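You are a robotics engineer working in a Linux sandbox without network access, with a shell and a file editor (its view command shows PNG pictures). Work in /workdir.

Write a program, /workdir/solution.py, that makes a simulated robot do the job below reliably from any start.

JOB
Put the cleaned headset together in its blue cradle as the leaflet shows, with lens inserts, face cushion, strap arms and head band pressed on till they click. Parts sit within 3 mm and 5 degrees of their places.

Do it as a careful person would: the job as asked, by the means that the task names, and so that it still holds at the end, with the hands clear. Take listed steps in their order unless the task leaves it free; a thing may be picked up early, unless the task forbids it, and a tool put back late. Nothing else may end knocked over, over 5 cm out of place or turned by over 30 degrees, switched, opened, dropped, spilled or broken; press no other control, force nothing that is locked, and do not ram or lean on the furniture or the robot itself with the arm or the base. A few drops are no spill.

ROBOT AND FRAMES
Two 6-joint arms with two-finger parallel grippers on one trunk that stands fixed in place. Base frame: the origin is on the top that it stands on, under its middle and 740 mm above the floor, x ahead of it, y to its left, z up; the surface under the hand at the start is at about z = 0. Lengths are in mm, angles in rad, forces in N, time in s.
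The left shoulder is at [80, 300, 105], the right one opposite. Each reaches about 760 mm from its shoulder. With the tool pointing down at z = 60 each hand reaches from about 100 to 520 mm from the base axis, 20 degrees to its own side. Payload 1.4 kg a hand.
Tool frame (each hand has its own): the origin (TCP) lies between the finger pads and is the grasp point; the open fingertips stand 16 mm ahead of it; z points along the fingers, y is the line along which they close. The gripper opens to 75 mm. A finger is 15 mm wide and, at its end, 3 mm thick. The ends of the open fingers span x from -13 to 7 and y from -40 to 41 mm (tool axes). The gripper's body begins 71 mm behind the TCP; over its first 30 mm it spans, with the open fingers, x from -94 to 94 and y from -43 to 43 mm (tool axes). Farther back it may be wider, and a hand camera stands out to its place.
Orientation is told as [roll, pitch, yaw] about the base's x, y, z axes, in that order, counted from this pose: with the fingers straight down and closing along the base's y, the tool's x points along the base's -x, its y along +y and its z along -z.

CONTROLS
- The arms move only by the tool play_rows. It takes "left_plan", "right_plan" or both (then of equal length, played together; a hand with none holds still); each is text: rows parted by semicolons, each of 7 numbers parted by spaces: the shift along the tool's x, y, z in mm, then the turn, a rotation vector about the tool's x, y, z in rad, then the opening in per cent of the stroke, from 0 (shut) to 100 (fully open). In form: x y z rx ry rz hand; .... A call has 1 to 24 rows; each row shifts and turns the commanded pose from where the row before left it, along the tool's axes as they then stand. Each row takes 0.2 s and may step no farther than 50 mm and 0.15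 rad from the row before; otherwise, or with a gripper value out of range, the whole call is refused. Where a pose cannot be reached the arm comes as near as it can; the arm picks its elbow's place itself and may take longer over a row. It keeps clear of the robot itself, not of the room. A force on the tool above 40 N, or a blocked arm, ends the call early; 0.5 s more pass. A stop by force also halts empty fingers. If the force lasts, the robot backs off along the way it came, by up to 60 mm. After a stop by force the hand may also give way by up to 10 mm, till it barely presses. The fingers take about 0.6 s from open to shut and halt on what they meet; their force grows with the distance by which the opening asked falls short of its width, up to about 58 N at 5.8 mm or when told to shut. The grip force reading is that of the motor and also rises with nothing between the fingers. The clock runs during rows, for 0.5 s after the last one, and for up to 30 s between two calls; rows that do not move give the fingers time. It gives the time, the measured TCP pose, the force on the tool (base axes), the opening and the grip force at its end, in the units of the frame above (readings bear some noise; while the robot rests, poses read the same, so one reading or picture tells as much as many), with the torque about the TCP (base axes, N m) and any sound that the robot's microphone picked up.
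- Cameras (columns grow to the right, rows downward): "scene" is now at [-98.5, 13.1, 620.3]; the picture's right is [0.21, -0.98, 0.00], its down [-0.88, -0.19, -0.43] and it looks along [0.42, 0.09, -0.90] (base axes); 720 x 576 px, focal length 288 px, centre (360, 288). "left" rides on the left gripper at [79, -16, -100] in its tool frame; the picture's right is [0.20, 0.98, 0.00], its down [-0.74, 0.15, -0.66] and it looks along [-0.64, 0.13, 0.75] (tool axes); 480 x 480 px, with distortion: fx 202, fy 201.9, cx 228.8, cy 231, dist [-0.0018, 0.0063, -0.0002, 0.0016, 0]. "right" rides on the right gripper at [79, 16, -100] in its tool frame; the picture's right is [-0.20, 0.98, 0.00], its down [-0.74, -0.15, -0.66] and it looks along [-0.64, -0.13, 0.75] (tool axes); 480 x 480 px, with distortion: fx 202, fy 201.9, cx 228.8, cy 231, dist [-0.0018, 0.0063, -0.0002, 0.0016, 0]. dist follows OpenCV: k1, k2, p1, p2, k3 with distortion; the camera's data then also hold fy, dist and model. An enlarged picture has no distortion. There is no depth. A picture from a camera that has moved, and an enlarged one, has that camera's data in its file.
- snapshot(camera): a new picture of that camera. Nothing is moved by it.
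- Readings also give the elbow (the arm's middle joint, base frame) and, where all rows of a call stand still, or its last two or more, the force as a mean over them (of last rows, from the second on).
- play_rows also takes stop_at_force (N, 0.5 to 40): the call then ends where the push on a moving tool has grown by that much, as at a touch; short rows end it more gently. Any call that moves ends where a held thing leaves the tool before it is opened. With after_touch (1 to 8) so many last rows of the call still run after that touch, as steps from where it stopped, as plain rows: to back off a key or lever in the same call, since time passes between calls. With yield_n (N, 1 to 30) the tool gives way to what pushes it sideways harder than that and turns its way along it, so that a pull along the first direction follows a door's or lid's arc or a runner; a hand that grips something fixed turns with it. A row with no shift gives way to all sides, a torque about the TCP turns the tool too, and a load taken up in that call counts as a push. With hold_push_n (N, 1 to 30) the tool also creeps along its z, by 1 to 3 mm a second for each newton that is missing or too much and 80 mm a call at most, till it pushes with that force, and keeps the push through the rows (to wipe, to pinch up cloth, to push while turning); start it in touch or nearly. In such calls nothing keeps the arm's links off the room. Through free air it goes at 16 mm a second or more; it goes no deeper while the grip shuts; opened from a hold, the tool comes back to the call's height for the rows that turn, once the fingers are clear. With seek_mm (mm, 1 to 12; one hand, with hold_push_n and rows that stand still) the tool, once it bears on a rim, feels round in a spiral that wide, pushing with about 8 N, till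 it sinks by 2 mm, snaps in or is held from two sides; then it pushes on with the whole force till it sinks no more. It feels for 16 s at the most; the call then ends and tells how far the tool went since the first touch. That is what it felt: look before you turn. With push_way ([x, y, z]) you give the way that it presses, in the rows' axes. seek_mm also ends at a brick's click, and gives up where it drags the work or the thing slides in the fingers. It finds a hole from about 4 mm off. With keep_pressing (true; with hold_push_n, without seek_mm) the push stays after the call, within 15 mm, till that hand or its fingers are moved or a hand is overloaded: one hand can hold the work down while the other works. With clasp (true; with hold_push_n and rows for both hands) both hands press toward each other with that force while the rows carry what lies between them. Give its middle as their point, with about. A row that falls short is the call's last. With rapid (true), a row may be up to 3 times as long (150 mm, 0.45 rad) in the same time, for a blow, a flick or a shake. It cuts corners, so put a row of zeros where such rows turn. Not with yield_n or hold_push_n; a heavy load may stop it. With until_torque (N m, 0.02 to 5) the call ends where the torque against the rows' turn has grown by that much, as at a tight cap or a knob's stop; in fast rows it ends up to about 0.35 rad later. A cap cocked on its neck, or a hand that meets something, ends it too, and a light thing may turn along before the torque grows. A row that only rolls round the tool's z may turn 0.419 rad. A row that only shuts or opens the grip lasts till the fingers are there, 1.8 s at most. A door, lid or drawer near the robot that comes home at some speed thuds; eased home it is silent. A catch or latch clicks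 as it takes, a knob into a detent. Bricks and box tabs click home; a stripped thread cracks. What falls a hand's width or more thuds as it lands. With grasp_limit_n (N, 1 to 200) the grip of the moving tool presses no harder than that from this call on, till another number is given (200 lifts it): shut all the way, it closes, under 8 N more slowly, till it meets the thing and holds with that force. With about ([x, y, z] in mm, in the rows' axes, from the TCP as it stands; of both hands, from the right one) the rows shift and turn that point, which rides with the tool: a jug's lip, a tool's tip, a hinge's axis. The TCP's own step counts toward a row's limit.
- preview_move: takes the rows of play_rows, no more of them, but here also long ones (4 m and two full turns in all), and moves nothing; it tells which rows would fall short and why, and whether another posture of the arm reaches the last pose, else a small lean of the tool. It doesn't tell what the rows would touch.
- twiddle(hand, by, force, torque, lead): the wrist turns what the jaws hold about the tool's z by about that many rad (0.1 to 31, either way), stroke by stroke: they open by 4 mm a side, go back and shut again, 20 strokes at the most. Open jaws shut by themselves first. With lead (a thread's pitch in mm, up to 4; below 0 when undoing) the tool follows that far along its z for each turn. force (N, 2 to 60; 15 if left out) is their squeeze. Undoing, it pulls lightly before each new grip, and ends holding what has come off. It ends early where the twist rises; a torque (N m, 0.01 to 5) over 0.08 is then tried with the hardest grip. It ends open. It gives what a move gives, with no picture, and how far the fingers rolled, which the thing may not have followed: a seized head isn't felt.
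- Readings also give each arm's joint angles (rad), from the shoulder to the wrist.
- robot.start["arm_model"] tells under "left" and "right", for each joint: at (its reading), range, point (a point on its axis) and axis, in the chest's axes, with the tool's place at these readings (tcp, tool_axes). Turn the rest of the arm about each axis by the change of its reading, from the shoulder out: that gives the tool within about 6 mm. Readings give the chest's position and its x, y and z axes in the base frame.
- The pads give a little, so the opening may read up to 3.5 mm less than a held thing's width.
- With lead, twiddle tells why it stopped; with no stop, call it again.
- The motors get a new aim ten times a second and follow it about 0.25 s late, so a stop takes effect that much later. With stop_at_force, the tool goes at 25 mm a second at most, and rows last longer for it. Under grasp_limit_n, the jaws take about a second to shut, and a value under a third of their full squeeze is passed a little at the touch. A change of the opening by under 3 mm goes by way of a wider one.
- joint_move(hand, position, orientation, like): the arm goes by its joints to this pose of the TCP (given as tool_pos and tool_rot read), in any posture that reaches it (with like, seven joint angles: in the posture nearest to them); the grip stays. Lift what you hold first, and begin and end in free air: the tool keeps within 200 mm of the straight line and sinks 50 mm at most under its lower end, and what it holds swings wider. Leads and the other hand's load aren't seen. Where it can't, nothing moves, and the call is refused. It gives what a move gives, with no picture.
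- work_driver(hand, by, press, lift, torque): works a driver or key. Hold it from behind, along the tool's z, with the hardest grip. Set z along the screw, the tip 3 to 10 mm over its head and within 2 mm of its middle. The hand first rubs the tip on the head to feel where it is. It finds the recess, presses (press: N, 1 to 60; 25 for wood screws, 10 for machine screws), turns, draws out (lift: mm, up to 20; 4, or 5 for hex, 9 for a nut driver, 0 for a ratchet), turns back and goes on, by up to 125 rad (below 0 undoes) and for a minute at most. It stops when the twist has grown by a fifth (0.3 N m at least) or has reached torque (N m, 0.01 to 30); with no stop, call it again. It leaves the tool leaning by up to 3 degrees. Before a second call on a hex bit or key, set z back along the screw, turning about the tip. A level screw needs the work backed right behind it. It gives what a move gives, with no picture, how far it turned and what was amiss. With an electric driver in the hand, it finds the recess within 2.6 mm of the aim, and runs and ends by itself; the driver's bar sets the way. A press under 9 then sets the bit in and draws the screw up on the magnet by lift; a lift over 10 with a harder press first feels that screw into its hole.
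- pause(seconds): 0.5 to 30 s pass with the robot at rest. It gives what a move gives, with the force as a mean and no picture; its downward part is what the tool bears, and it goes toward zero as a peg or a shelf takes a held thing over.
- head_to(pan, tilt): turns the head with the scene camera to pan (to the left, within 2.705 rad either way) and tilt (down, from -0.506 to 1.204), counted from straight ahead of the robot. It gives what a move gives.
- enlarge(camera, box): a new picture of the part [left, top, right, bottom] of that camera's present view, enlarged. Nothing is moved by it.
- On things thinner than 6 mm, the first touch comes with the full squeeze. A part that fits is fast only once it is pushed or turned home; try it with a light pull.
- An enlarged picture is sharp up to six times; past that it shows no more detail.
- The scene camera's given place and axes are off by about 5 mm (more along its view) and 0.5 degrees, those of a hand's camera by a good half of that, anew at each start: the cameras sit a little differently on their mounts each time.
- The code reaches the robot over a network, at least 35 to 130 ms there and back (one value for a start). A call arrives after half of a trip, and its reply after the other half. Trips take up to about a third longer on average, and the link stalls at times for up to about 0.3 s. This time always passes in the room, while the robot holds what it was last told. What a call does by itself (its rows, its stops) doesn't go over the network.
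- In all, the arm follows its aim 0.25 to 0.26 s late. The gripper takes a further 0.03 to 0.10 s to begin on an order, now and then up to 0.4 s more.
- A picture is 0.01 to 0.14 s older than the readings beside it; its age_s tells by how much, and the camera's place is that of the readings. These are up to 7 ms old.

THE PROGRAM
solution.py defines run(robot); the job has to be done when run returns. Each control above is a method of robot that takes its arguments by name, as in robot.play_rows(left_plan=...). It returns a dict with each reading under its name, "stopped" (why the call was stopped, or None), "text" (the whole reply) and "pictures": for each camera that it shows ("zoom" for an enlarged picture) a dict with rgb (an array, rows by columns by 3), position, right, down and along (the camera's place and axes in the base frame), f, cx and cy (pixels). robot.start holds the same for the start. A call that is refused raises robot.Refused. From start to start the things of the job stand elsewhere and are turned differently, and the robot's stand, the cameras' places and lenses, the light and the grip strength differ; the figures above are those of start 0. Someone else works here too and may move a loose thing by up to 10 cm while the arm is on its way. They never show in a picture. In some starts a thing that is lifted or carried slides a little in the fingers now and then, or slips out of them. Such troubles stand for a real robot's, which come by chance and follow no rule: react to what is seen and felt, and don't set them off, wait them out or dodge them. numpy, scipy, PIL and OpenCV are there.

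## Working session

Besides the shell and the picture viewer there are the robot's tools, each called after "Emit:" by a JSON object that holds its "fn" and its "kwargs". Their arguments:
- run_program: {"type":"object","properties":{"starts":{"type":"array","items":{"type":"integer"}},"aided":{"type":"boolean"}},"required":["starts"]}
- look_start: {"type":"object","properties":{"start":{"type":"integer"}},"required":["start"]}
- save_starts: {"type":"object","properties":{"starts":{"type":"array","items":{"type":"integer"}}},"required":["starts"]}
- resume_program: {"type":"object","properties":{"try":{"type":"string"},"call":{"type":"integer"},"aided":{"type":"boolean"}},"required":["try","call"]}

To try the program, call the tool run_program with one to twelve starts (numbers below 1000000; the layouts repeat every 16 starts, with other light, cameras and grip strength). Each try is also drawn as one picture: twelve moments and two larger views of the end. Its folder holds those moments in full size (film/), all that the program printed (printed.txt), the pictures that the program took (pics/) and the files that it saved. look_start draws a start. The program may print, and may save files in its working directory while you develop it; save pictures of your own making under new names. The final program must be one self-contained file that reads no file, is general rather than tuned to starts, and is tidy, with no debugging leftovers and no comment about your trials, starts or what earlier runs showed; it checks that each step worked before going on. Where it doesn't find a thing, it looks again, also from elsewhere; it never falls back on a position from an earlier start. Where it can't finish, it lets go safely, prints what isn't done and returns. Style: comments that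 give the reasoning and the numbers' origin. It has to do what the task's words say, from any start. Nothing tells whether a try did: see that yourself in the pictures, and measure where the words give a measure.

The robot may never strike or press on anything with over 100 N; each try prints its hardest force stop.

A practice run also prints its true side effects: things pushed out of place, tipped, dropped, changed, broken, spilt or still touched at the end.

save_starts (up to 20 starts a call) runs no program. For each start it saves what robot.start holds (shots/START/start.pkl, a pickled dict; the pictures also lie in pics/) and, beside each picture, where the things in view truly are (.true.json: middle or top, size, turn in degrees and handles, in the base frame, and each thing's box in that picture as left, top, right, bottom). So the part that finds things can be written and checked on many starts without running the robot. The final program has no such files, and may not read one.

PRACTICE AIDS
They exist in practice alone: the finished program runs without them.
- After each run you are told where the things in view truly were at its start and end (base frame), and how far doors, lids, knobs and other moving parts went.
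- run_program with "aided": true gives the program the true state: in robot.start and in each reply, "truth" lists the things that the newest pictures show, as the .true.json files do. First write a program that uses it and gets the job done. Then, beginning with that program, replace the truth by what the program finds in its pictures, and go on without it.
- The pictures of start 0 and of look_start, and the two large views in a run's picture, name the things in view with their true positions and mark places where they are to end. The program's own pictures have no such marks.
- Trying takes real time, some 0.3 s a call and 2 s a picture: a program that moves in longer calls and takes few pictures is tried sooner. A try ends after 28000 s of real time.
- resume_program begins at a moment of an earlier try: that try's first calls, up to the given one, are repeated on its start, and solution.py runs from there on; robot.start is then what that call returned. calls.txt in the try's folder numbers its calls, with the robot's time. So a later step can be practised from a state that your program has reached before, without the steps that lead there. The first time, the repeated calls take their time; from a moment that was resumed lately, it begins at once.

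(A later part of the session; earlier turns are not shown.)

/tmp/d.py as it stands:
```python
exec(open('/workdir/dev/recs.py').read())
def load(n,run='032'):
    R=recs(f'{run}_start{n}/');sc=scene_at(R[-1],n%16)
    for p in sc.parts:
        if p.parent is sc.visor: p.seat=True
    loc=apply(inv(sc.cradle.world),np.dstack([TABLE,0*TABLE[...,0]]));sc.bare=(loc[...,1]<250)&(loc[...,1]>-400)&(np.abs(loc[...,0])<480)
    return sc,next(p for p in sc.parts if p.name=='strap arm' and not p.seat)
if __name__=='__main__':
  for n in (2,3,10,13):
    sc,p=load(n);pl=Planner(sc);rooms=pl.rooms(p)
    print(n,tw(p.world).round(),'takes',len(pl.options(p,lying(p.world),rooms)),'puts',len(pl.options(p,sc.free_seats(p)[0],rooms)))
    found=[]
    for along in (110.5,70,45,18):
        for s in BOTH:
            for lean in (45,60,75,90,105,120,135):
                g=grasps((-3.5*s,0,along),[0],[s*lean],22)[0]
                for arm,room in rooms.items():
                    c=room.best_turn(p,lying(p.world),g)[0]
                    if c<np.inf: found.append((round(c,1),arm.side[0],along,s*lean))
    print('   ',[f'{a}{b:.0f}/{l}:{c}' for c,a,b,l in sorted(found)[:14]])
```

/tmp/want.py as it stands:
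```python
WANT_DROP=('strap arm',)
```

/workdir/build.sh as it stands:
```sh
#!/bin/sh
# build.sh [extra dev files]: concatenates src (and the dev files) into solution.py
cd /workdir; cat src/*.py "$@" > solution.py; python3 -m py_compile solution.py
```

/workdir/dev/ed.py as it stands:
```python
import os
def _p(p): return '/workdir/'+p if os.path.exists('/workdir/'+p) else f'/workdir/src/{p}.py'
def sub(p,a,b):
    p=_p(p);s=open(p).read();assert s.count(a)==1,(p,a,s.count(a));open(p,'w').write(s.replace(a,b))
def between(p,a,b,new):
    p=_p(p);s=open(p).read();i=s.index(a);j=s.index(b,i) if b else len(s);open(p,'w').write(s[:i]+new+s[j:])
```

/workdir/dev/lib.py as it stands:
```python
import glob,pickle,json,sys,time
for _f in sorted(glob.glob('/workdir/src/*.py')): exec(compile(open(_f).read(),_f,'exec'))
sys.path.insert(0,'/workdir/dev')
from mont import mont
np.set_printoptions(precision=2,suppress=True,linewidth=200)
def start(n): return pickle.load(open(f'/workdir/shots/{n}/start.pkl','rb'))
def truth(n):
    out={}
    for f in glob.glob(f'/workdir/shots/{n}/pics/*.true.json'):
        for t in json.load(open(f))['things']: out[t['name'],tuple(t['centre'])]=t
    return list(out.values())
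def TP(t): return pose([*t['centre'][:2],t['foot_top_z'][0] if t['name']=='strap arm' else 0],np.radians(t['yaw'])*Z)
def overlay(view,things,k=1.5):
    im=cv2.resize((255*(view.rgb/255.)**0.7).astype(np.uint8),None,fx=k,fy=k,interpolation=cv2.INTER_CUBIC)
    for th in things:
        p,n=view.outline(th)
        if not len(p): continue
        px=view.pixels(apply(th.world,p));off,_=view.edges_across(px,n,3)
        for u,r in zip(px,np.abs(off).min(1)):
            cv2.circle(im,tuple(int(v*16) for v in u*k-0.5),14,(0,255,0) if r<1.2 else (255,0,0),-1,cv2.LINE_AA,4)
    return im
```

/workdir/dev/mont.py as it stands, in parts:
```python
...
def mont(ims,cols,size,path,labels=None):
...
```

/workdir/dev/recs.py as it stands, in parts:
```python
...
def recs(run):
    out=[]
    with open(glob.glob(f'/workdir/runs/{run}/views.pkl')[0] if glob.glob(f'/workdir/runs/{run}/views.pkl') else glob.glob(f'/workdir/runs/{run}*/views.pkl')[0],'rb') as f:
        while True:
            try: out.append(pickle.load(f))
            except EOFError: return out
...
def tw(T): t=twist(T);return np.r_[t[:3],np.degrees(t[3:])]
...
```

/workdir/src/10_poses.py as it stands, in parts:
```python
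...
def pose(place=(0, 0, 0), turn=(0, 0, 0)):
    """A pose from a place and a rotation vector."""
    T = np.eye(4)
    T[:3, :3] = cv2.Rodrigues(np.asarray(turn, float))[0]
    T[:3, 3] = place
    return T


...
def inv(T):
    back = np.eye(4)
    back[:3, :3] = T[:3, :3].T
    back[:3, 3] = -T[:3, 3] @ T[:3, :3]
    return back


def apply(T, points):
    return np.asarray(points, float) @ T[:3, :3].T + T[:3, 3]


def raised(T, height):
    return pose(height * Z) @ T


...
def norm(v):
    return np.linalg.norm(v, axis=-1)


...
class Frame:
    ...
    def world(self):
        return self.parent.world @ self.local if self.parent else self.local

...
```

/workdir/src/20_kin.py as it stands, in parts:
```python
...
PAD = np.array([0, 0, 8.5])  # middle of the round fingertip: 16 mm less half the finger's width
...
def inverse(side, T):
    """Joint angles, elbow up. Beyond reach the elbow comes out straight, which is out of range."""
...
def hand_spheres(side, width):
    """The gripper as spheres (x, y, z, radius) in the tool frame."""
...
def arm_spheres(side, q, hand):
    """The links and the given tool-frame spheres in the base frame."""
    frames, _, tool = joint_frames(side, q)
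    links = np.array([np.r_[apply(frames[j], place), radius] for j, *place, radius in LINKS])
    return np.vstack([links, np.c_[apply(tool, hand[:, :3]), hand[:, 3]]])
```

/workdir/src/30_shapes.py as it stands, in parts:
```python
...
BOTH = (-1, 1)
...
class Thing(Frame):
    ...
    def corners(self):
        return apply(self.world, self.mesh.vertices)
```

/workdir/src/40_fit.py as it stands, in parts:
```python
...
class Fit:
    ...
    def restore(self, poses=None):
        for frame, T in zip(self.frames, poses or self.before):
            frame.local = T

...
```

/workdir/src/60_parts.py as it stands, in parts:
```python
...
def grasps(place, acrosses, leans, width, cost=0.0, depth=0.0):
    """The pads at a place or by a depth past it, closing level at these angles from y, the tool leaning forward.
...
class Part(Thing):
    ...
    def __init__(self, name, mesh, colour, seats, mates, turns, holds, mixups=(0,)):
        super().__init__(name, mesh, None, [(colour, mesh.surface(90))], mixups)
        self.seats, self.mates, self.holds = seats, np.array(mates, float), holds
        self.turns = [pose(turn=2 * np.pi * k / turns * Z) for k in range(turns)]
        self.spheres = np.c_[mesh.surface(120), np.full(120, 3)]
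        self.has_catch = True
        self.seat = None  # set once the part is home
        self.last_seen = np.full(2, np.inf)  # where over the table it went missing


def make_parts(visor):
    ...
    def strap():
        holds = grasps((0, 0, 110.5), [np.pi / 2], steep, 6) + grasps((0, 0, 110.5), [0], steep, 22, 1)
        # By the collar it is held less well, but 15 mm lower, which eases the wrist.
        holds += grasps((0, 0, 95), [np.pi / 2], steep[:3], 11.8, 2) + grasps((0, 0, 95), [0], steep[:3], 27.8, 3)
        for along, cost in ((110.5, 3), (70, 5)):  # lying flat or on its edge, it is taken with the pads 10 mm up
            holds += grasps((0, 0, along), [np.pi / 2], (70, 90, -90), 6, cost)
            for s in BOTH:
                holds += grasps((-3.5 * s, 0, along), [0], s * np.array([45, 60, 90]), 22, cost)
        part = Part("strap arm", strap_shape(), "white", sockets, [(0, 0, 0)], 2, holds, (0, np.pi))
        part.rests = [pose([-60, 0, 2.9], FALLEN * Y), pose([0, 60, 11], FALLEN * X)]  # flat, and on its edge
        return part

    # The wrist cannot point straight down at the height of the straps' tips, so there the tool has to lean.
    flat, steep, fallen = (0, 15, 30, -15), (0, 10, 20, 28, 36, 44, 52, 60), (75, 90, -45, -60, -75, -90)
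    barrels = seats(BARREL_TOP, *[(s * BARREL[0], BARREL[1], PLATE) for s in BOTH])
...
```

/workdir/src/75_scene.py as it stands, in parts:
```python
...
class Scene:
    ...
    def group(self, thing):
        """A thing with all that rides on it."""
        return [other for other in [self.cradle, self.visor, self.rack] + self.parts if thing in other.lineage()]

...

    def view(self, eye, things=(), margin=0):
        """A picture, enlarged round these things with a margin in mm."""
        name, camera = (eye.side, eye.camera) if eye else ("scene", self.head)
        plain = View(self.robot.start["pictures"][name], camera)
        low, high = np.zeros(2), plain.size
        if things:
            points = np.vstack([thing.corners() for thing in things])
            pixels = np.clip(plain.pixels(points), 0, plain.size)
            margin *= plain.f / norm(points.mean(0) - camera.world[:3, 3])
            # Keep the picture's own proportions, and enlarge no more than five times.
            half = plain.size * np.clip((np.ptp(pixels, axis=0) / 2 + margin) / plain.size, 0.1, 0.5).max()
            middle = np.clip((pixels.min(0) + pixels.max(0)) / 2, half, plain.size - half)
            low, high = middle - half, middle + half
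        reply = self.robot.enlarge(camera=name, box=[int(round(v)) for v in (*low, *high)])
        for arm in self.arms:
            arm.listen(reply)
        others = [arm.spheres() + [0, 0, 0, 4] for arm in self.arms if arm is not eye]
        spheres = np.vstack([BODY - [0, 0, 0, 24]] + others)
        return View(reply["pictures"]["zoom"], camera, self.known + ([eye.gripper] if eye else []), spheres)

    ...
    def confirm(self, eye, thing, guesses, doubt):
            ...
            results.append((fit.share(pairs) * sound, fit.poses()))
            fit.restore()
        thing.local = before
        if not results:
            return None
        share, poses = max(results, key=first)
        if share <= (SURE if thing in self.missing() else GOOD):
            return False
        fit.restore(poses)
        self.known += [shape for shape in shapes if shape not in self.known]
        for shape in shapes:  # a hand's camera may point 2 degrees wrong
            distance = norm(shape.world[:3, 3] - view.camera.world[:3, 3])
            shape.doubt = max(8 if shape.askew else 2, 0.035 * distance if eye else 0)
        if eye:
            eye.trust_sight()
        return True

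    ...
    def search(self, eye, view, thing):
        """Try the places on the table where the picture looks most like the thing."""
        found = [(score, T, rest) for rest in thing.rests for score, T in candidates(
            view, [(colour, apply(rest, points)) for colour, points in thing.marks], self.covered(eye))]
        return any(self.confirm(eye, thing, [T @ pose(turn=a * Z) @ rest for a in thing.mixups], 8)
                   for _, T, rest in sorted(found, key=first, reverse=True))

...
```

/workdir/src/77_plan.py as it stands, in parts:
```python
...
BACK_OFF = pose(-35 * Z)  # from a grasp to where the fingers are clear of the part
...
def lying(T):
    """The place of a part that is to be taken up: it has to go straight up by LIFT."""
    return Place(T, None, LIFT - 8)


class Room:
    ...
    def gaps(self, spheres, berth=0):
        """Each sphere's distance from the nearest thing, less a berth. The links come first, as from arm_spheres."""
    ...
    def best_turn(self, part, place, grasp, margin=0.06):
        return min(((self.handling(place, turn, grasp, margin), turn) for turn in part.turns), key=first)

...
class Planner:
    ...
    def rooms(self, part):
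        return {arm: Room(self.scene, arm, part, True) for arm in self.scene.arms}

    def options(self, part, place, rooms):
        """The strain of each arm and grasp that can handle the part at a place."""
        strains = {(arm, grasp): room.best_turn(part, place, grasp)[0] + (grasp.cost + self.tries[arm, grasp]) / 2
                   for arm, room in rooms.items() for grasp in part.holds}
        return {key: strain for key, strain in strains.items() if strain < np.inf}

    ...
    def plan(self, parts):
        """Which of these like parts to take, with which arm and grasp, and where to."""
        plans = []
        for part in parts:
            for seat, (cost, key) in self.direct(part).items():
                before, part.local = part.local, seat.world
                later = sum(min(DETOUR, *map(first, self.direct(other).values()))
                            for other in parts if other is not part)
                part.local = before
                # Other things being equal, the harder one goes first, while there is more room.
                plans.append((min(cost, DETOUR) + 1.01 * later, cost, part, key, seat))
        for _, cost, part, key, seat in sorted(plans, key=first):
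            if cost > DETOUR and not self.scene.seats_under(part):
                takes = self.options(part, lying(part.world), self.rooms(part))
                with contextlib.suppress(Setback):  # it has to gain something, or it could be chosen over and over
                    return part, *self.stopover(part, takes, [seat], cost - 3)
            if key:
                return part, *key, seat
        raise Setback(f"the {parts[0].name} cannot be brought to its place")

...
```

```bash
cd /workdir && cat > /tmp/d2.py <<'EOF'
__name__='x'
exec(open('/tmp/d.py').read())
for n in (2,13):
    sc,p=load(n);pl=Planner(sc);rooms=pl.rooms(p)
    print(n,'axes z-comp',p.world[2,:3],'ends',apply(inv(sc.cradle.world)@p.world,[[0,0,0],[0,0,120]]).round().tolist(),p.askew)
    out=[]
    for along in (110.5,70,45,18):
      s=-int(np.sign(p.world[2,0]))
      for lean in (60,90,120):
        g=grasps((-3.5*s,0,along),[0],[s*lean],22)[0]
        for arm,room in rooms.items():
            tool=p.world@g.tool;qs=[inverse(arm.side,T) for T in (tool,tool@BACK_OFF,raised(tool,28))]
            sp=np.array([arm_spheres(arm.side,q,hand_spheres(arm.side,g.width+6)) for q in qs]);gaps=room.gaps(sp);k=gaps.argmin()
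            if min(map(leeway,qs))>0 and gaps.min()>-12: out.append(f'{arm.side[0]}{along:.0f}/{lean} gap {gaps.min():.0f} #{k%gaps.shape[1]} z{sp.reshape(-1,4)[k,2]:.0f}')
    print('  ',out)
EOF
python /tmp/d2.py; sed -n '/DROP/,$p' runs/032_start13/log.txt | sed 's/  */ /g; s/\[ /[/g' | cut -c1-150 | grep -v "cannot be\|band" | head -16
```

```text
2 axes z-comp [-1.   -0.    0.03] ends [[145.0, -89.0, 3.0], [25.0, -75.0, 7.0]] False
   ['r110/90 gap -10 #63 z81', 'r110/120 gap -5 #65 z83', 'r70/90 gap -8 #64 z79', 'r70/120 gap -2 #17 z8', 'r45/90 gap -8 #63 z79', 'r45/120 gap -0 #14 z1', 'r18/90 gap -5 #63 z78', 'r18/120 gap -1 #14 z1']
13 axes z-comp [-0.97 -0.24  0.06] ends [[123.0, 4.0, -10.0], [201.0, 95.0, -3.0]] False
   ['l110/120 gap -12 #81 z81']
DROP strap arm 9 14 [254. 15. 108.]
 >> 473.1 heard thud
 fit_on FAIL off [33.9 2.7 90.7 5.2 -9.3 -2.5] F [0.5, -4.3, 3.2] clicks False t 474.6
the held thing left the tool
 look_round head for ['strap arm']
 confirm [112] head strap arm False [16] [251.1 52.8 24. -89.9] from guess 0
 confirm [113] head strap arm False [25] [245.5 -55.8 7.9 -100.9] from guess 0
 confirm [114] head slotted block False [14, 10, 12, 8, 12, 35, 9, 10, 22, 4, 5, 12] [272. -28. 0. 95.8] from guess 0
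 confirm [115] head slotted block False [11, 0, 6, 5, 3, 4, 8, 4, 13, 13, 14, 3] [224. 0. 0. 47.9] from guess 0
 confirm [116] head slotted block False [0, 0, 0, 0, 1, 0, 2, 1, 4, 1, 0, 0] [388. -436. 0. 47.9] from guess 0
 confirm [117] head slotted block False [2, 1, 2, 2, 2, 2, 1, 0, 3, 2, 1, 2] [204. -452. 0. -144.5] from guess 0
 confirm [118] head strap arm False [47, 37] [237.6 12.5 11. 45.1] from guess 0
 confirm [119] head strap arm False [71, 51] [250.6 19.2 2.9 -32.3] from guess 0
 confirm [120] head strap arm False [35, 32] [396. -465.6 11. 71.3] from guess 0
 confirm [121] head strap arm False [45, 34] [192.5 -471.6 11. 75.5] from guess 0
 confirm [122] head strap arm False [30, 35] [531.9 -475.4 2.9 127.6] from guess 0
```

```bash
cd /workdir && sed -n '/DROP/,$p' runs/032_start13/log.txt | sed 's/  */ /g; s/\[ /[/g' | cut -c1-170 | grep -v "cannot be\|band\|False" | sed -n '6,22p'; echo; sed -n '/DROP/,$p' runs/032_start5/log.txt | sed 's/  */ /g; s/\[ /[/g' | grep "strap arm False" | awk 'length>150' | head -4 | python -c "
import sys,re
for l in sys.stdin:
    v=[int(x) for x in re.search(r'False \[(.*?)\]',l).group(1).split(',')];print(l[:30],sorted(v)[-5:],len(v))"
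```

```text
== strap arm [234.2 23.1 91.3] left w 22 lean 160 STOP [110. -58. 2.9 -47.3] t 484.4 real 828
 sight [127] 1 cra100 vis97 ban98 blo92 arm98 | [-1.4 6.9 1.7 -0.2 -1.2 -0. ] 
 sight [128] 1 cra97 ban98 blo76 arm96 | [0.4 -1.5 0. -0.2 0.6 -0.2] 
 sight [129] 1 cra95 ban100 blo81 arm95 | [-0.6 -2.2 -0.3 -0.1 0.3 -0.1] 
 trim left [2.4 -2.8 13.2] leeway 0.43
the fingers do not get round the strap arm
 confirm [131] head strap arm True [87] [247.7 21.9 -0.6 -44.3] from guess 3
 confirm [133] head strap arm True [86] [248.6 20.9 -0.1 -44.2] from guess 1
 confirm [135] head strap arm True [88] [249.9 20.9 -2.3 -44.1] from guess 1
 confirm [137] head strap arm True [87] [251.3 20.9 -4.6 -44.1] from guess 1
 confirm [139] head strap arm True [88] [252.3 20.9 -6.5 -44. ] from guess 1
 confirm [141] head strap arm True [90] [253.4 20.9 -8.2 -43.8] from guess 1
 confirm [143] head strap arm True [89] [254.3 20.9 -9.8 -43.7] from guess 1
the strap arm will not go on, and the later parts must wait for it

 confirm [259] left strap arm  [47, 49, 72, 74, 78] 40
 confirm [268] right strap arm [40, 42, 48, 50, 56] 25
```

```bash
cd /workdir && cat > /tmp/e.py <<'EOF'
import sys; sys.path.insert(0,'/workdir/dev')
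from ed import *
sub('60_parts','''        self.has_catch = True
''','''        self.rescues = []  # grasps that only serve to fetch it out of a place where the usual ones cannot be had
        self.has_catch = True
''')
sub('60_parts','''  # flat, and on its edge
        return part
''','''  # flat, and on its edge
        part.rescues = [hold for s in BOTH for along in (15, 45, 75, 110.5)  # anywhere on its edges, from any side
                        for hold in grasps((-3.5 * s, 0, along), (-0.25, 0, 0.25), s * np.arange(45, 136, 15), 22)]
        return part
''')
sub('77_plan','''    def options(self, part, place, rooms):
        """The strain of each arm and grasp that can handle the part at a place."""
        strains = {(arm, grasp): room.best_turn(part, place, grasp)[0] + (grasp.cost + self.tries[arm, grasp]) / 2
                   for arm, room in rooms.items() for grasp in part.holds}
''','''    def options(self, part, place, rooms, extra=()):
        """The strain of each arm and grasp that can handle the part at a place."""
        strains = {(arm, grasp): room.best_turn(part, place, grasp)[0] + (grasp.cost + self.tries[arm, grasp]) / 2
                   for arm, room in rooms.items() for grasp in extra or part.holds}
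''')
sub('77_plan','''                takes = self.options(part, lying(part.world), self.rooms(part))
''','''                there = part, lying(part.world), self.rooms(part)
                takes = self.options(*there) or self.options(*there, part.rescues)
''')
sub('77_plan','rooms, extra=()):','rooms, holds=()):')
sub('77_plan','for grasp in extra or part.holds','for grasp in holds or part.holds')
sub('75_scene','''    def view(self, eye, things=(), margin=0):
''','''    def settle(self, thing, view):
        """One picture hardly tells how far off a tumbled part is. Where that puts it into the table, it is nearer."""
        if thing.askew:
            sight = view.camera.world[:3, 3] - thing.world[:3, 3]
            thing.local = pose(sight / max(sight[2], 50) * max(-thing.corners()[:, 2].min(), 0)) @ thing.local

    def view(self, eye, things=(), margin=0):
''')
sub('75_scene','''        fit.restore(poses)
        self.known +=''','''        fit.restore(poses)
        self.settle(thing, view)
        self.known +=''')
sub('75_scene','''        fit.restore(poses)
        target.doubt = 2
''','''        fit.restore(poses)
        self.settle(target, near)
        target.doubt = 2
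''')
EOF
python /tmp/e.py && ./build.sh && awk 'length>120{print FILENAME":"FNR": "length}' src/*.py; cat > /tmp/d3.py <<'EOF'
__name__='x'
exec(open('/tmp/d.py').read())
for n in (2,3,10,13):
    sc,p=load(n);pl=Planner(sc);t0=time.time()
    if n==13:
        p.askew=True;v=type('V',(),dict(camera=sc.head));sc.settle(p,v);print(tw(p.world))
    try:
        part,arm,g,place=pl.plan([p]);print(n,arm.side,apply(g.tool,PAD).round(),tw(place.world).round(),'%.0fs'%(time.time()-t0))
    except Setback as e: print(n,e)
EOF
python /tmp/d3.py; for r in 019 020 021 022 024 025; do echo $r $(cat runs/${r}_*/log.txt | grep ^DROP | awk '{print $2}' | sort | uniq -c | tr '\n' ' '); done
```

```text
2 right [-4.  0. 75.] [ 143. -135.    3.   23.   86.  -24.] 2s
3 left [ 4.  0. 75.] [225. 272.   3.  89.  51. -92.] 2s
10 right [ 4.  0. 75.] [ 195. -335.    3.  -68.   68.   70.] 2s
[245.86  20.65   5.24  20.58  87.03 -43.74]
13 left [-4.  0. 70.] [110. -58.   3.  46.  79. -47.] 2s
019
020
021
022
024 6 head 5 strap
025cat: 'runs/019_*/log.txt': No such file or directory
cat: 'runs/020_*/log.txt': No such file or directory
cat: 'runs/021_*/log.txt': No such file or directory
cat: 'runs/022_*/log.txt': No such file or directory
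```

```bash
cd /workdir; echo "WANT_DROP=('lens insert','lens insert','spacer frame','face cushion')
_install=Job.install
def install(self,like):
    if like[0].name in ('strap arm','head band'):
        for p in like: p.seat=True
    else: _install(self,like)
Job.install=install" > /tmp/want.py; ./build.sh dev/hooks.py dev/drop1.py /tmp/want.py
```

```text
(no output)
```

Emit:
{"fn": "run_program", "kwargs": {"starts": [0,1,2,3,4,5,6,7,8,10,12,13]}}

```text
start 0: the program ran to its end; ended at 407 s after 233 calls; force stops 0; side effects: none; picture: runs/033_start0/film.png
truly, at the start (base frame, mm): spacer frame middle [132.0, 483.0, 5.0], turned -82.0 degrees; lens insert middle [431.0, 120.0, 7.0], turned 28.0 degrees; strap arm middle [171.0, 19.0, 68.0], turned -74.0 degrees; lens insert middle [443.0, 390.0, 7.0], turned -99.0 degrees; strap arm middle [186.0, -35.0, 68.0], turned -74.0 degrees; face cushion middle [417.0, -82.0, 16.0], turned -87.0 degrees; head band middle [452.0, -280.0, 46.0], turned 147.0 degrees; headset visor middle [310.0, 150.0, 39.0], turned -90.0 degrees; leaflet middle [596.0, 79.0, 133.0], turned -84.0 degrees; slotted block middle [179.0, -8.0, 15.0], turned -74.0 degrees
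truly, at the end (base frame, mm): spacer frame middle [310.0, 150.0, 58.0], turned -90.0 degrees; lens insert middle [314.0, 182.0, 60.0], turned 90.0 degrees; strap arm middle [171.0, 19.0, 68.0], turned -74.0 degrees; lens insert middle [314.0, 118.0, 60.0], turned -70.0 degrees; strap arm middle [186.0, -35.0, 68.0], turned -74.0 degrees; face cushion middle [310.0, 150.0, 79.0], turned -90.0 degrees; head band middle [452.0, -280.0, 46.0], turned 147.0 degrees; headset visor middle [310.0, 150.0, 39.0], turned -90.0 degrees; slotted block middle [179.0, -8.0, 15.0], turned -74.0 degrees; leaflet middle [596.0, 79.0, 133.0], turned -84.0 degrees
1x DROP spacer frame 41 44 [306. 155. 127.]; 1x the held thing left the tool; 1x The headset is together. | t 407.4 real 511

start 1: the program ran to its end; ended at 319 s after 192 calls; force stops 0; side effects: none; picture: runs/033_start1/film.png
truly, at the start (base frame, mm): spacer frame middle [411.0, 316.0, 5.0], turned 29.0 degrees; lens insert middle [162.0, 84.0, 7.0], turned -31.0 degrees; strap arm middle [229.0, -105.0, 68.0], turned -96.0 degrees; lens insert middle [453.0, 78.0, 7.0], turned -104.0 degrees; strap arm middle [223.0, -161.0, 68.0], turned -96.0 degrees; face cushion middle [363.0, -153.0, 16.0], turned 176.0 degrees; head band middle [365.0, -351.0, 46.0], turned -16.0 degrees; slotted block middle [226.0, -133.0, 15.0], turned -96.0 degrees; headset visor middle [310.0, 50.0, 39.0], turned -90.0 degrees; leaflet middle [619.0, 50.0, 133.0], turned -90.0 degrees
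truly, at the end (base frame, mm): spacer frame middle [311.0, 50.0, 58.0], turned -90.0 degrees; lens insert middle [314.0, 18.0, 60.0], turned 166.0 degrees; strap arm middle [229.0, -105.0, 68.0], turned -96.0 degrees; lens insert middle [314.0, 82.0, 60.0], turned -100.0 degrees; strap arm middle [223.0, -161.0, 68.0], turned -96.0 degrees; face cushion middle [310.0, 50.0, 79.0], turned -90.0 degrees; head band middle [365.0, -351.0, 46.0], turned -16.0 degrees; slotted block middle [226.0, -133.0, 15.0], turned -96.0 degrees; headset visor middle [310.0, 50.0, 39.0], turned -90.0 degrees
1x DROP lens insert 1 19 [177.  75.  36.]; 1x the held thing left the tool; 1x The headset is together. | t 318.7 real 435

start 2: the program ran to its end; ended at 206 s after 161 calls; force stops 0; side effects: none; picture: runs/033_start2/film.png
truly, at the start (base frame, mm): spacer frame middle [416.0, 542.0, 5.0], turned 115.0 degrees; lens insert middle [227.0, 297.0, 7.0], turned 149.0 degrees; strap arm middle [288.0, -64.0, 68.0], turned -93.0 degrees; lens insert middle [386.0, 397.0, 7.0], turned 97.0 degrees; strap arm middle [285.0, -120.0, 68.0], turned -93.0 degrees; face cushion middle [392.0, -130.0, 16.0], turned -90.0 degrees; head band middle [93.0, 147.0, 46.0], turned 34.0 degrees; headset visor middle [310.0, 150.0, 39.0], turned -90.0 degrees; leaflet middle [566.0, 171.0, 133.0], turned -91.0 degrees; slotted block middle [287.0, -92.0, 15.0], turned -93.0 degrees
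truly, at the end (base frame, mm): spacer frame middle [416.0, 542.0, 5.0], turned 115.0 degrees; lens insert middle [314.0, 182.0, 60.0], turned 115.0 degrees; strap arm middle [288.0, -64.0, 68.0], turned -93.0 degrees; lens insert middle [349.0, 288.0, 10.0], turned 86.0 degrees; strap arm middle [285.0, -120.0, 68.0], turned -93.0 degrees; face cushion middle [392.0, -130.0, 16.0], turned -90.0 degrees; head band middle [93.0, 147.0, 46.0], turned 34.0 degrees; headset visor middle [310.0, 150.0, 39.0], turned -90.0 degrees; slotted block middle [287.0, -92.0, 15.0], turned -93.0 degrees; leaflet middle [566.0, 171.0, 133.0], turned -91.0 degrees
1x DROP lens insert 14 28 [395. 300. 110.]; 1x the held thing left the tool; 8x the lens insert cannot be brought to its place; 1x the lens insert will not go on, and the later parts must wait for it; 1x Not fitted: lens insert, spacer frame, face cushion, strap arm, strap

start 3: the program ran to its end; ended at 313 s after 183 calls; force stops 0; side effects: none; picture: runs/033_start3/film.png
truly, at the start (base frame, mm): spacer frame middle [401.0, 264.0, 5.0], turned -5.0 degrees; lens insert middle [138.0, 7.0, 7.0], turned -5.0 degrees; strap arm middle [184.0, -175.0, 68.0], turned -76.0 degrees; lens insert middle [241.0, 143.0, 7.0], turned -136.0 degrees; strap arm middle [198.0, -229.0, 68.0], turned -76.0 degrees; face cushion middle [453.0, -195.0, 16.0], turned -81.0 degrees; head band middle [262.0, -351.0, 46.0], turned -162.0 degrees; slotted block middle [191.0, -202.0, 15.0], turned -76.0 degrees; headset visor middle [310.0, -50.0, 39.0], turned -90.0 degrees; leaflet middle [619.0, -50.0, 133.0], turned -90.0 degrees
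truly, at the end (base frame, mm): spacer frame middle [310.0, -50.0, 58.0], turned -90.0 degrees; lens insert middle [314.0, -82.0, 60.0], turned -32.0 degrees; strap arm middle [184.0, -175.0, 68.0], turned -76.0 degrees; lens insert middle [314.0, -18.0, 60.0], turned -75.0 degrees; strap arm middle [198.0, -229.0, 68.0], turned -76.0 degrees; face cushion middle [310.0, -50.0, 79.0], turned -90.0 degrees; head band middle [262.0, -351.0, 46.0], turned -162.0 degrees; slotted block middle [191.0, -202.0, 15.0], turned -76.0 degrees; headset visor middle [310.0, -50.0, 39.0], turned -90.0 degrees
1x DROP lens insert 17 21 [326. -82. 133.]; 1x the held thing left the tool; 1x The headset is together. | t 313.1 real 418

start 4: the program ran to its end; ended at 296 s after 207 calls; force stops 0; side effects: none; picture: runs/033_start4/film.png
truly, at the start (base frame, mm): spacer frame middle [418.0, 375.0, 5.0], turned -84.0 degrees; lens insert middle [438.0, 115.0, 7.0], turned 38.0 degrees; strap arm middle [243.0, -67.0, 68.0], turned -116.0 degrees; lens insert middle [242.0, 304.0, 7.0], turned -98.0 degrees; strap arm middle [218.0, -117.0, 68.0], turned -116.0 degrees; face cushion middle [405.0, -128.0, 16.0], turned -75.0 degrees; head band middle [396.0, -264.0, 46.0], turned -6.0 degrees; headset visor middle [310.0, 100.0, 39.0], turned -90.0 degrees; leaflet middle [607.0, 111.0, 133.0], turned -89.0 degrees; slotted block middle [231.0, -92.0, 15.0], turned -116.0 degrees
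truly, at the end (base frame, mm): spacer frame middle [418.0, 375.0, 5.0], turned -84.0 degrees; lens insert middle [336.0, 86.0, 64.0], turned 179.0 degrees; strap arm middle [243.0, -67.0, 68.0], turned -116.0 degrees; lens insert middle [294.0, 356.0, 23.0], turned -141.0 degrees; strap arm middle [218.0, -117.0, 68.0], turned -116.0 degrees; face cushion middle [405.0, -128.0, 16.0], turned -75.0 degrees; head band middle [396.0, -264.0, 46.0], turned -6.0 degrees; slotted block middle [231.0, -92.0, 15.0], turned -116.0 degrees; headset visor middle [310.0, 100.0, 39.0], turned -90.0 degrees
1x DROP lens insert 20 28 [329.  96. 103.]; 1x the held thing left the tool; 2x the lens insert is not seen where it should be; 7x the lens insert cannot be brought to its place; 1x the lens insert will not go on, and the later parts must wait for it; 1x Not fitted: lens insert, lens insert, spacer frame, face cushion, stra

start 5: the program ran to its end; ended at 315 s after 189 calls; force stops 0; side effects: none; picture: runs/033_start5/film.png
truly, at the start (base frame, mm): spacer frame middle [180.0, 483.0, 5.0], turned 4.0 degrees; lens insert middle [321.0, 507.0, 7.0], turned 125.0 degrees; strap arm middle [225.0, 42.0, 68.0], turned -54.0 degrees; lens insert middle [400.0, 566.0, 7.0], turned 72.0 degrees; strap arm middle [258.0, -3.0, 68.0], turned -54.0 degrees; face cushion middle [253.0, -205.0, 16.0], turned 30.0 degrees; head band middle [427.0, 8.0, 46.0], turned 73.0 degrees; slotted block middle [242.0, 20.0, 15.0], turned -54.0 degrees; headset visor middle [310.0, 250.0, 39.0], turned -90.0 degrees
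truly, at the end (base frame, mm): spacer frame middle [310.0, 250.0, 58.0], turned -90.0 degrees; lens insert middle [314.0, 218.0, 60.0], turned 130.0 degrees; strap arm middle [225.0, 42.0, 68.0], turned -54.0 degrees; lens insert middle [314.0, 282.0, 60.0], turned -90.0 degrees; strap arm middle [258.0, -3.0, 68.0], turned -54.0 degrees; face cushion middle [310.0, 250.0, 79.0], turned -90.0 degrees; head band middle [427.0, 8.0, 46.0], turned 73.0 degrees; headset visor middle [310.0, 250.0, 39.0], turned -90.0 degrees; slotted block middle [242.0, 20.0, 15.0], turned -54.0 degrees; leaflet middle [612.0, 320.0, 133.0], turned -90.0 degrees
1x DROP lens insert 27 30 [319. 220. 113.]; 1x the held thing left the tool; 1x The headset is together. | t 314.8 real 436

start 6: the program ran to its end; ended at 346 s after 205 calls; force stops 0; side effects: none; picture: runs/033_start6/film.png
truly, at the start (base frame, mm): spacer frame middle [353.0, 350.0, 5.0], turned -121.0 degrees; lens insert middle [167.0, 162.0, 7.0], turned 108.0 degrees; strap arm middle [204.0, -42.0, 68.0], turned -103.0 degrees; lens insert middle [185.0, 249.0, 7.0], turned 33.0 degrees; strap arm middle [191.0, -97.0, 68.0], turned -103.0 degrees; face cushion middle [442.0, -71.0, 16.0], turned -75.0 degrees; head band middle [366.0, -213.0, 46.0], turned -8.0 degrees; headset visor middle [310.0, 100.0, 39.0], turned -90.0 degrees; leaflet middle [619.0, 100.0, 133.0], turned -90.0 degrees; slotted block middle [198.0, -69.0, 15.0], turned -103.0 degrees
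truly, at the end (base frame, mm): spacer frame middle [310.0, 100.0, 58.0], turned -90.0 degrees; lens insert middle [314.0, 68.0, 60.0], turned -105.0 degrees; strap arm middle [204.0, -42.0, 68.0], turned -103.0 degrees; lens insert middle [314.0, 132.0, 60.0], turned -140.0 degrees; strap arm middle [191.0, -97.0, 68.0], turned -103.0 degrees; face cushion middle [310.0, 100.0, 79.0], turned -90.0 degrees; head band middle [366.0, -213.0, 46.0], turned -8.0 degrees; headset visor middle [310.0, 100.0, 39.0], turned -90.0 degrees; slotted block middle [198.0, -69.0, 15.0], turned -103.0 degrees
1x DROP spacer frame 9 29 [370. 328. 108.]; 1x the held thing left the tool; 1x the face cushion is not seen where it should be; 1x The headset is together. | t 346.0 real 462

start 7: the program ran to its end; ended at 341 s after 230 calls; force stops 0; side effects: none; picture: runs/033_start7/film.png
truly, at the start (base frame, mm): spacer frame middle [225.0, 148.0, 5.0], turned 32.0 degrees; lens insert middle [514.0, -219.0, 7.0], turned -65.0 degrees; strap arm middle [489.0, -299.0, 68.0], turned -42.0 degrees; lens insert middle [222.0, -292.0, 7.0], turned 136.0 degrees; strap arm middle [531.0, -336.0, 68.0], turned -42.0 degrees; face cushion middle [486.0, -528.0, 16.0], turned 145.0 degrees; head band middle [328.0, -382.0, 46.0], turned 3.0 degrees; leaflet middle [543.0, 49.0, 133.0], turned -45.0 degrees
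truly, at the end (base frame, mm): spacer frame middle [225.0, 148.0, 5.0], turned 32.0 degrees; lens insert middle [305.0, -144.0, 60.0], turned -85.0 degrees; strap arm middle [489.0, -299.0, 68.0], turned -42.0 degrees; lens insert middle [225.0, -287.0, 7.0], turned -135.0 degrees; strap arm middle [531.0, -336.0, 68.0], turned -42.0 degrees; face cushion middle [486.0, -528.0, 16.0], turned 145.0 degrees; head band middle [328.0, -382.0, 46.0], turned 3.0 degrees; headset visor middle [325.0, -170.0, 39.0], turned -45.0 degrees; slotted block middle [510.0, -318.0, 15.0], turned -42.0 degrees; leaflet middle [543.0, 49.0, 133.0], turned -45.0 degrees
1x DROP lens insert 17 24 [ 302. -236.   92.]; 1x the held thing left the tool; 1x not found: lens insert; 1x Not fitted: lens insert, spacer frame, face cushion, strap arm, strap

start 8: the program ran to its end; ended at 317 s after 190 calls; force stops 0; side effects: none; picture: runs/033_start8/film.png
truly, at the start (base frame, mm): spacer frame middle [306.0, 321.0, 5.0], turned 156.0 degrees; lens insert middle [403.0, 473.0, 7.0], turned -132.0 degrees; strap arm middle [187.0, 43.0, 68.0], turned -96.0 degrees; lens insert middle [200.0, 163.0, 7.0], turned -116.0 degrees; strap arm middle [181.0, -13.0, 68.0], turned -96.0 degrees; face cushion middle [406.0, -221.0, 16.0], turned 137.0 degrees; head band middle [241.0, -363.0, 46.0], turned 169.0 degrees; headset visor middle [310.0, 100.0, 39.0], turned -90.0 degrees; leaflet middle [602.0, 98.0, 133.0], turned -91.0 degrees; slotted block middle [184.0, 15.0, 15.0], turned -96.0 degrees
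truly, at the end (base frame, mm): spacer frame middle [310.0, 100.0, 58.0], turned -90.0 degrees; lens insert middle [314.0, 132.0, 60.0], turned -161.0 degrees; strap arm middle [187.0, 43.0, 68.0], turned -96.0 degrees; lens insert middle [314.0, 68.0, 60.0], turned 101.0 degrees; strap arm middle [181.0, -13.0, 68.0], turned -96.0 degrees; face cushion middle [310.0, 100.0, 79.0], turned -90.0 degrees; head band middle [241.0, -363.0, 46.0], turned 169.0 degrees; headset visor middle [310.0, 100.0, 39.0], turned -90.0 degrees; slotted block middle [184.0, 15.0, 15.0], turned -96.0 degrees
1x DROP lens insert 10 31 [423. 411. 137.]; 1x the held thing left the tool; 1x The headset is together. | t 317.4 real 426

start 10: the program ran to its end; ended at 349 s after 207 calls; force stops 0; side effects: none; picture: runs/033_start10/film.png
truly, at the start (base frame, mm): spacer frame middle [410.0, 300.0, 5.0], turned -101.0 degrees; lens insert middle [460.0, 118.0, 7.0], turned -82.0 degrees; strap arm middle [316.0, -162.0, 68.0], turned -64.0 degrees; lens insert middle [191.0, 185.0, 7.0], turned 174.0 degrees; strap arm middle [341.0, -213.0, 68.0], turned -64.0 degrees; face cushion middle [435.0, -170.0, 16.0], turned -88.0 degrees; head band middle [369.0, -350.0, 46.0], turned 153.0 degrees; slotted block middle [328.0, -188.0, 15.0], turned -64.0 degrees; headset visor middle [310.0, 50.0, 39.0], turned -90.0 degrees; leaflet middle [619.0, 50.0, 133.0], turned -90.0 degrees
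truly, at the end (base frame, mm): spacer frame middle [310.0, 50.0, 58.0], turned -90.0 degrees; lens insert middle [314.0, 82.0, 60.0], turned -50.0 degrees; strap arm middle [316.0, -162.0, 68.0], turned -64.0 degrees; lens insert middle [314.0, 18.0, 60.0], turned -138.0 degrees; strap arm middle [341.0, -213.0, 68.0], turned -64.0 degrees; face cushion middle [310.0, 50.0, 79.0], turned -90.0 degrees; head band middle [369.0, -350.0, 46.0], turned 153.0 degrees; slotted block middle [328.0, -188.0, 15.0], turned -64.0 degrees; headset visor middle [310.0, 50.0, 39.0], turned -90.0 degrees
1x DROP lens insert 4 26 [200. 174.  49.]; 1x the held thing left the tool; 1x the lens insert is not seen where it should be; 1x The headset is together. | t 348.6 real 455

start 12: the program ran to its end; ended at 438 s after 258 calls; force stops 0; side effects: none; picture: runs/033_start12/film.png
truly, at the start (base frame, mm): spacer frame middle [387.0, 264.0, 5.0], turned -134.0 degrees; lens insert middle [240.0, 331.0, 7.0], turned 105.0 degrees; strap arm middle [393.0, -229.0, 68.0], turned -88.0 degrees; lens insert middle [132.0, 31.0, 7.0], turned 114.0 degrees; strap arm middle [394.0, -289.0, 68.0], turned -89.0 degrees; face cushion middle [427.0, -444.0, 16.0], turned 38.0 degrees; head band middle [150.0, -178.0, 46.0], turned -99.0 degrees; slotted block middle [394.0, -257.0, 15.0], turned -88.0 degrees; headset visor middle [310.0, -50.0, 39.0], turned -90.0 degrees; leaflet middle [617.0, -31.0, 133.0], turned -90.0 degrees
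truly, at the end (base frame, mm): spacer frame middle [310.0, -49.0, 58.0], turned -90.0 degrees; lens insert middle [314.0, -18.0, 60.0], turned 161.0 degrees; strap arm middle [393.0, -234.0, 68.0], turned -88.0 degrees; lens insert middle [314.0, -82.0, 60.0], turned 80.0 degrees; strap arm middle [394.0, -289.0, 68.0], turned -89.0 degrees; face cushion middle [310.0, -50.0, 79.0], turned -90.0 degrees; head band middle [150.0, -178.0, 46.0], turned -99.0 degrees; slotted block middle [394.0, -258.0, 15.0], turned -88.0 degrees; headset visor middle [310.0, -50.0, 39.0], turned -90.0 degrees
1x DROP face cushion 36 51 [ 350. -167.  156.]; 1x the held thing left the tool; 1x The headset is together. | t 437.8 real 591

start 13: the program ran to its end; ended at 417 s after 259 calls; force stops 0; side effects: none; picture: runs/033_start13/film.png
truly, at the start (base frame, mm): spacer frame middle [234.0, 500.0, 5.0], turned 104.0 degrees; lens insert middle [361.0, 98.0, 7.0], turned 171.0 degrees; strap arm middle [256.0, -50.0, 68.0], turned -101.0 degrees; lens insert middle [62.0, 114.0, 7.0], turned -69.0 degrees; strap arm middle [246.0, -105.0, 68.0], turned -101.0 degrees; face cushion middle [368.0, -222.0, 16.0], turned 20.0 degrees; head band middle [409.0, -74.0, 46.0], turned -3.0 degrees; leaflet middle [512.0, 229.0, 133.0], turned -89.0 degrees; headset visor middle [260.0, 150.0, 39.0], turned -90.0 degrees; slotted block middle [251.0, -77.0, 15.0], turned -101.0 degrees
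truly, at the end (base frame, mm): spacer frame middle [260.0, 150.0, 58.0], turned -90.0 degrees; lens insert middle [264.0, 182.0, 60.0], turned 130.0 degrees; strap arm middle [256.0, -50.0, 68.0], turned -101.0 degrees; lens insert middle [264.0, 118.0, 60.0], turned -9.0 degrees; strap arm middle [246.0, -105.0, 68.0], turned -101.0 degrees; face cushion middle [260.0, 150.0, 79.0], turned -90.0 degrees; head band middle [409.0, -74.0, 46.0], turned -3.0 degrees; headset visor middle [260.0, 150.0, 39.0], turned -90.0 degrees; leaflet middle [512.0, 229.0, 133.0], turned -89.0 degrees; slotted block middle [251.0, -77.0, 15.0], turned -101.0 degrees
1x DROP face cushion 11 17 [ 349. -256.   43.]; 1x the held thing left the tool; 1x The headset is together. | t 417.4 real 555
```

```bash
cd /workdir; sed -n '/^== /,$p' runs/033_start4/log.txt | sed 's/  */ /g; s/\[ /[/g' | cut -c1-130 | grep -v "cannot be\|band\|cushion\|spacer\|strap\|False" | head -30; echo; sed -n '/DROP/,$p' runs/033_start7/log.txt | sed 's/  */ /g; s/\[ /[/g' | grep "lens insert False\|^DROP" | grep "22[0-9]\.[0-9]* -2[89]\|DROP" | cut -c1-120 | head -5;  sed -n '/DROP/,$p' runs/033_start2/log.txt | sed 's/  */ /g; s/\[ /[/g' | grep "lens insert True" | sed 's/True \[.*\] \[/[/' | cut -c1-120 | head -3
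```

```text
== lens insert [443.9 114.2 146.2] left w 46 lean 0 seat [319.3 68.1 53. -90.2] t 40.4 real 94
 sight [20] 1 ins100 | [3.9 3.2 -8.3 0.5 -0.8 0.3] 
 sight [21] 1 ins96 | [-0.2 -0.1 -0.1 -0.1 -0.1 0. ] 
 sight [22] 1 ins87 | [-0.1 -0.3 0.5 -0. 0.1 0. ] 
 held 44.2 off plan [-0.2 0. -1. 0. -0.1 0. ]
 feel [23] 2 ins91 | [0. 0. 0. 0. 0. 0.] [0.3 0.4 0.5 0.1 -0. -0.1]
DROP lens insert 20 28 [329. 96. 103.]
the held thing left the tool
 confirm [29] head lens insert True [93] [248.2 304.2 -0. -5. ] from guess 0
 look_round head for ['lens insert']
 look_round left for ['lens insert']
 confirm lens insert hidden [319.6 132.1]
 confirm lens insert hidden [319.3 68.1]
 look_round right for ['lens insert']
 confirm lens insert hidden [319.6 132.1]
 confirm lens insert hidden [319.3 68.1]
 look_round head for ['lens insert']
 look_round left for ['lens insert']
 look_round right for ['lens insert']
 confirm lens insert hidden [319.3 68.1]
 look_round head for ['lens insert']
 look_round left for ['lens insert']
 confirm lens insert hidden [319.6 132.1]
 confirm lens insert hidden [319.3 68.1]
 look_round right for ['lens insert']
 confirm lens insert hidden [319.6 132.1]
 confirm lens insert hidden [319.3 68.1]
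 look_round head for ['lens insert']
 look_round left for ['lens insert']
 confirm lens insert hidden [319.6 132.1]

DROP lens insert 17 24 [302. -236. 92.]
 confirm [61] head lens insert False [75] [220. -296. 0. -32.] from guess 0
 confirm [64] head lens insert False [64] [222.3 -295.8 2. -160. ] from guess 0
 confirm [68] head lens insert False [77] [220. -296. 0. -32.] from guess 0
 confirm [72] left lens insert False [63] [220. -296. 0. 59.6] from guess 0
 confirm [57] left lens insert [357.2 303.1 19.8 5.7] from guess 8
 confirm [62] head lens insert [353.3 296.2 16.9 5.8] from guess 8
 confirm [67] head lens insert [353.4 296.2 16.8 5.1] from guess 0
```

```bash
cd /workdir && sed -n '/^== /,$p' runs/033_start4/log.txt | sed 's/  */ /g; s/\[ /[/g' | sed 's/True \[.*\] \[/T [/' | cut -c1-130 | grep -v "cannot be\|band\|cushion\|spacer\|strap\|False\|hidden\|look_round" | sed -n '10,26p'; python - <<'EOF'
exec(open('/workdir/dev/recs.py').read())
R=recs('033_start7');ims=[]
for r in R:
    if r['n'] in (61,72): ims.append(cv2.imdecode(r['views'][0]['png'],1))
R=recs('033_start2')
for r in R:
    if r['n'] in (57,): ims.append(cv2.imdecode(r['views'][0]['png'],1))
ims.append(cv2.imread(sorted(glob.glob('/workdir/runs/033_start4/film/*'))[-1])[...,::-1][100:400,180:480])
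mont(ims,4,(350,350),'/workdir/pics/v.png',['7 head','7 hand','2','4'])
EOF
```

```text
 confirm [54] head lens insert T [355.4 87.8 38.8 -77.7] from guess 4
== lens insert [355.4 87.8 -77.7] left w 46 lean 36 seat [319.3 68.1 53. -90.2] t 166.3 real 274
 sight [55] FAIL 3 cra91 vis63 ban0 blo53 arm0 cus96 ins13 | [0. 0. 0. 0. 0. 0.] 
the lens insert is not seen where it should be
 confirm [61] head lens insert T [248.3 304.2 -0. -6.2] from guess 0
 confirm [69] head lens insert T [338.3 84.8 59.7 100. ] from guess 18
== lens insert [248.3 304.2 -6.2] left w 46 lean 0 seat [319.6 132.1 53.1 -90.2] t 219.4 real 353
 sight [70] 3 ins83 | [58.4 -27.8 0.6 2.5 5.7 -0.3] 
 sight [71] 3 ins97 | [19.9 8.2 -5.8 -2.9 -4.2 0.2] 
 sight [72] FAIL 3 ins0 | [0. 0. 0. 0. 0. 0.] 
the lens insert is not seen where it should be
 confirm [78] head lens insert T [340.1 85.2 57.6 98.9] from guess 2
 confirm [81] head lens insert T [294.5 360.6 25.4 124.4] from guess 17
 confirm [87] head lens insert T [341.5 85.4 55.9 98.8] from guess 1
 confirm [88] head lens insert T [295.5 361.5 23.9 -121.3] from guess 1
 confirm [94] head lens insert T [341.7 85.5 55.7 98.4] from guess 0
 confirm [95] head lens insert T [295.3 361.3 23.5 -121.6] from guess 0
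```

View /workdir/pics/v.png

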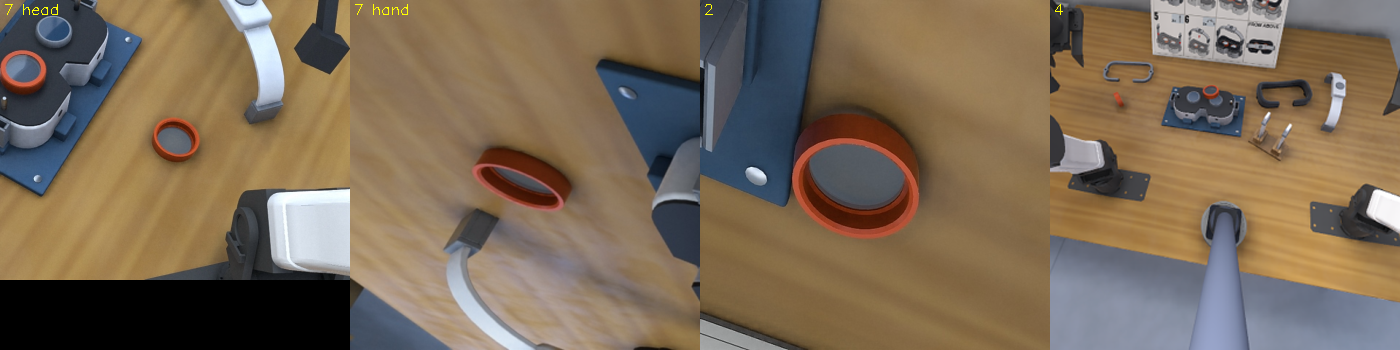

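```bash
cd /workdir; cat > /tmp/s.py <<'EOF'
import glob,re,numpy as np
rows=[]
for f in sorted(glob.glob('/workdir/runs/0[23][0-9]_*/log.txt')):
    if int(f.split('/')[3][:3])<23: continue
    started=False
    for l in open(f):
        started|=l.startswith('==')
        m=re.match(r'  sight \[(.*?)\] +(\d+) (.*?)\| \[(.*?)\]',l)
        if m:
            v=np.array(m.group(4).split(),float);rows.append((np.linalg.norm(v[:3]),np.linalg.norm(v[3:]),started,f.split('/')[3],m.group(1),m.group(2),m.group(3)[:40],v))
for st in (False,True):
    d=np.array([r[:2] for r in rows if r[2]==st]);print(st,len(d),np.percentile(d,[50,90,99,99.9],axis=0).round(1).T.tolist())
for r in sorted([r for r in rows if r[2]],key=lambda r:-r[0])[:16]: print('%.0f %.1f'%r[:2],*r[3:7],r[7][:3])
EOF
python /tmp/s.py
```

```text
False 216 [[9.4, 15.2, 17.9, 19.2], [3.1, 6.2, 7.6, 7.8]]
True 4628 [[1.2, 5.9, 16.0, 37.8], [0.2, 0.9, 1.9, 4.3]]
71 0.5 024_start3 20 2 ins100  [ 67.8  12.8 -15.8]
66 0.6 024_start6 34 2 ins94  [64.9  9.3 -2.4]
65 6.2 033_start4 70 3 ins83  [ 58.4 -27.8   0.6]
55 5.6 029_start69 23 3 ins87  [-50.1 -21.9  -2. ]
44 0.6 029_start69 36 3 ins87  [-38.7  20.6   3. ]
34 7.4 024_start3 29 2 ins97  [-28.8  18.2  -0.9]
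30 0.7 031_start115 47 1 fra89  [ 8.8 28.2  3.7]
29 1.8 027_start65 20 1 ins99  [27.   3.8 10.3]
27 1.0 031_start115 24 2 ins92 cra96 vis86 blo0 cus90  [ 8.3 17.7 18.5]
26 0.9 023_start19 24 2 ins95 cra91 vis81 ban88 cus90  [-1.5 19.8 16.4]
25 1.5 031_start113 20 1 ins98  [23.2  6.4  6.8]
25 0.5 023_start19 51 1 fra93  [ 9.7 23.   0.2]
25 1.8 024_start3 33 4 ins79 cra72 vis79 cus75  [ 9.9 -0.2 22.6]
23 2.7 029_start58 67 1 cra94 vis79 blo75 cus87 fra0  [ 20.2  -3.  -10.5]
23 0.5 028_start2 26 1 fra89  [19.1 -8.6 -9.2]
23 2.1 028_start7 44 1 fra93  [ 9.7  3.  20.5]
```

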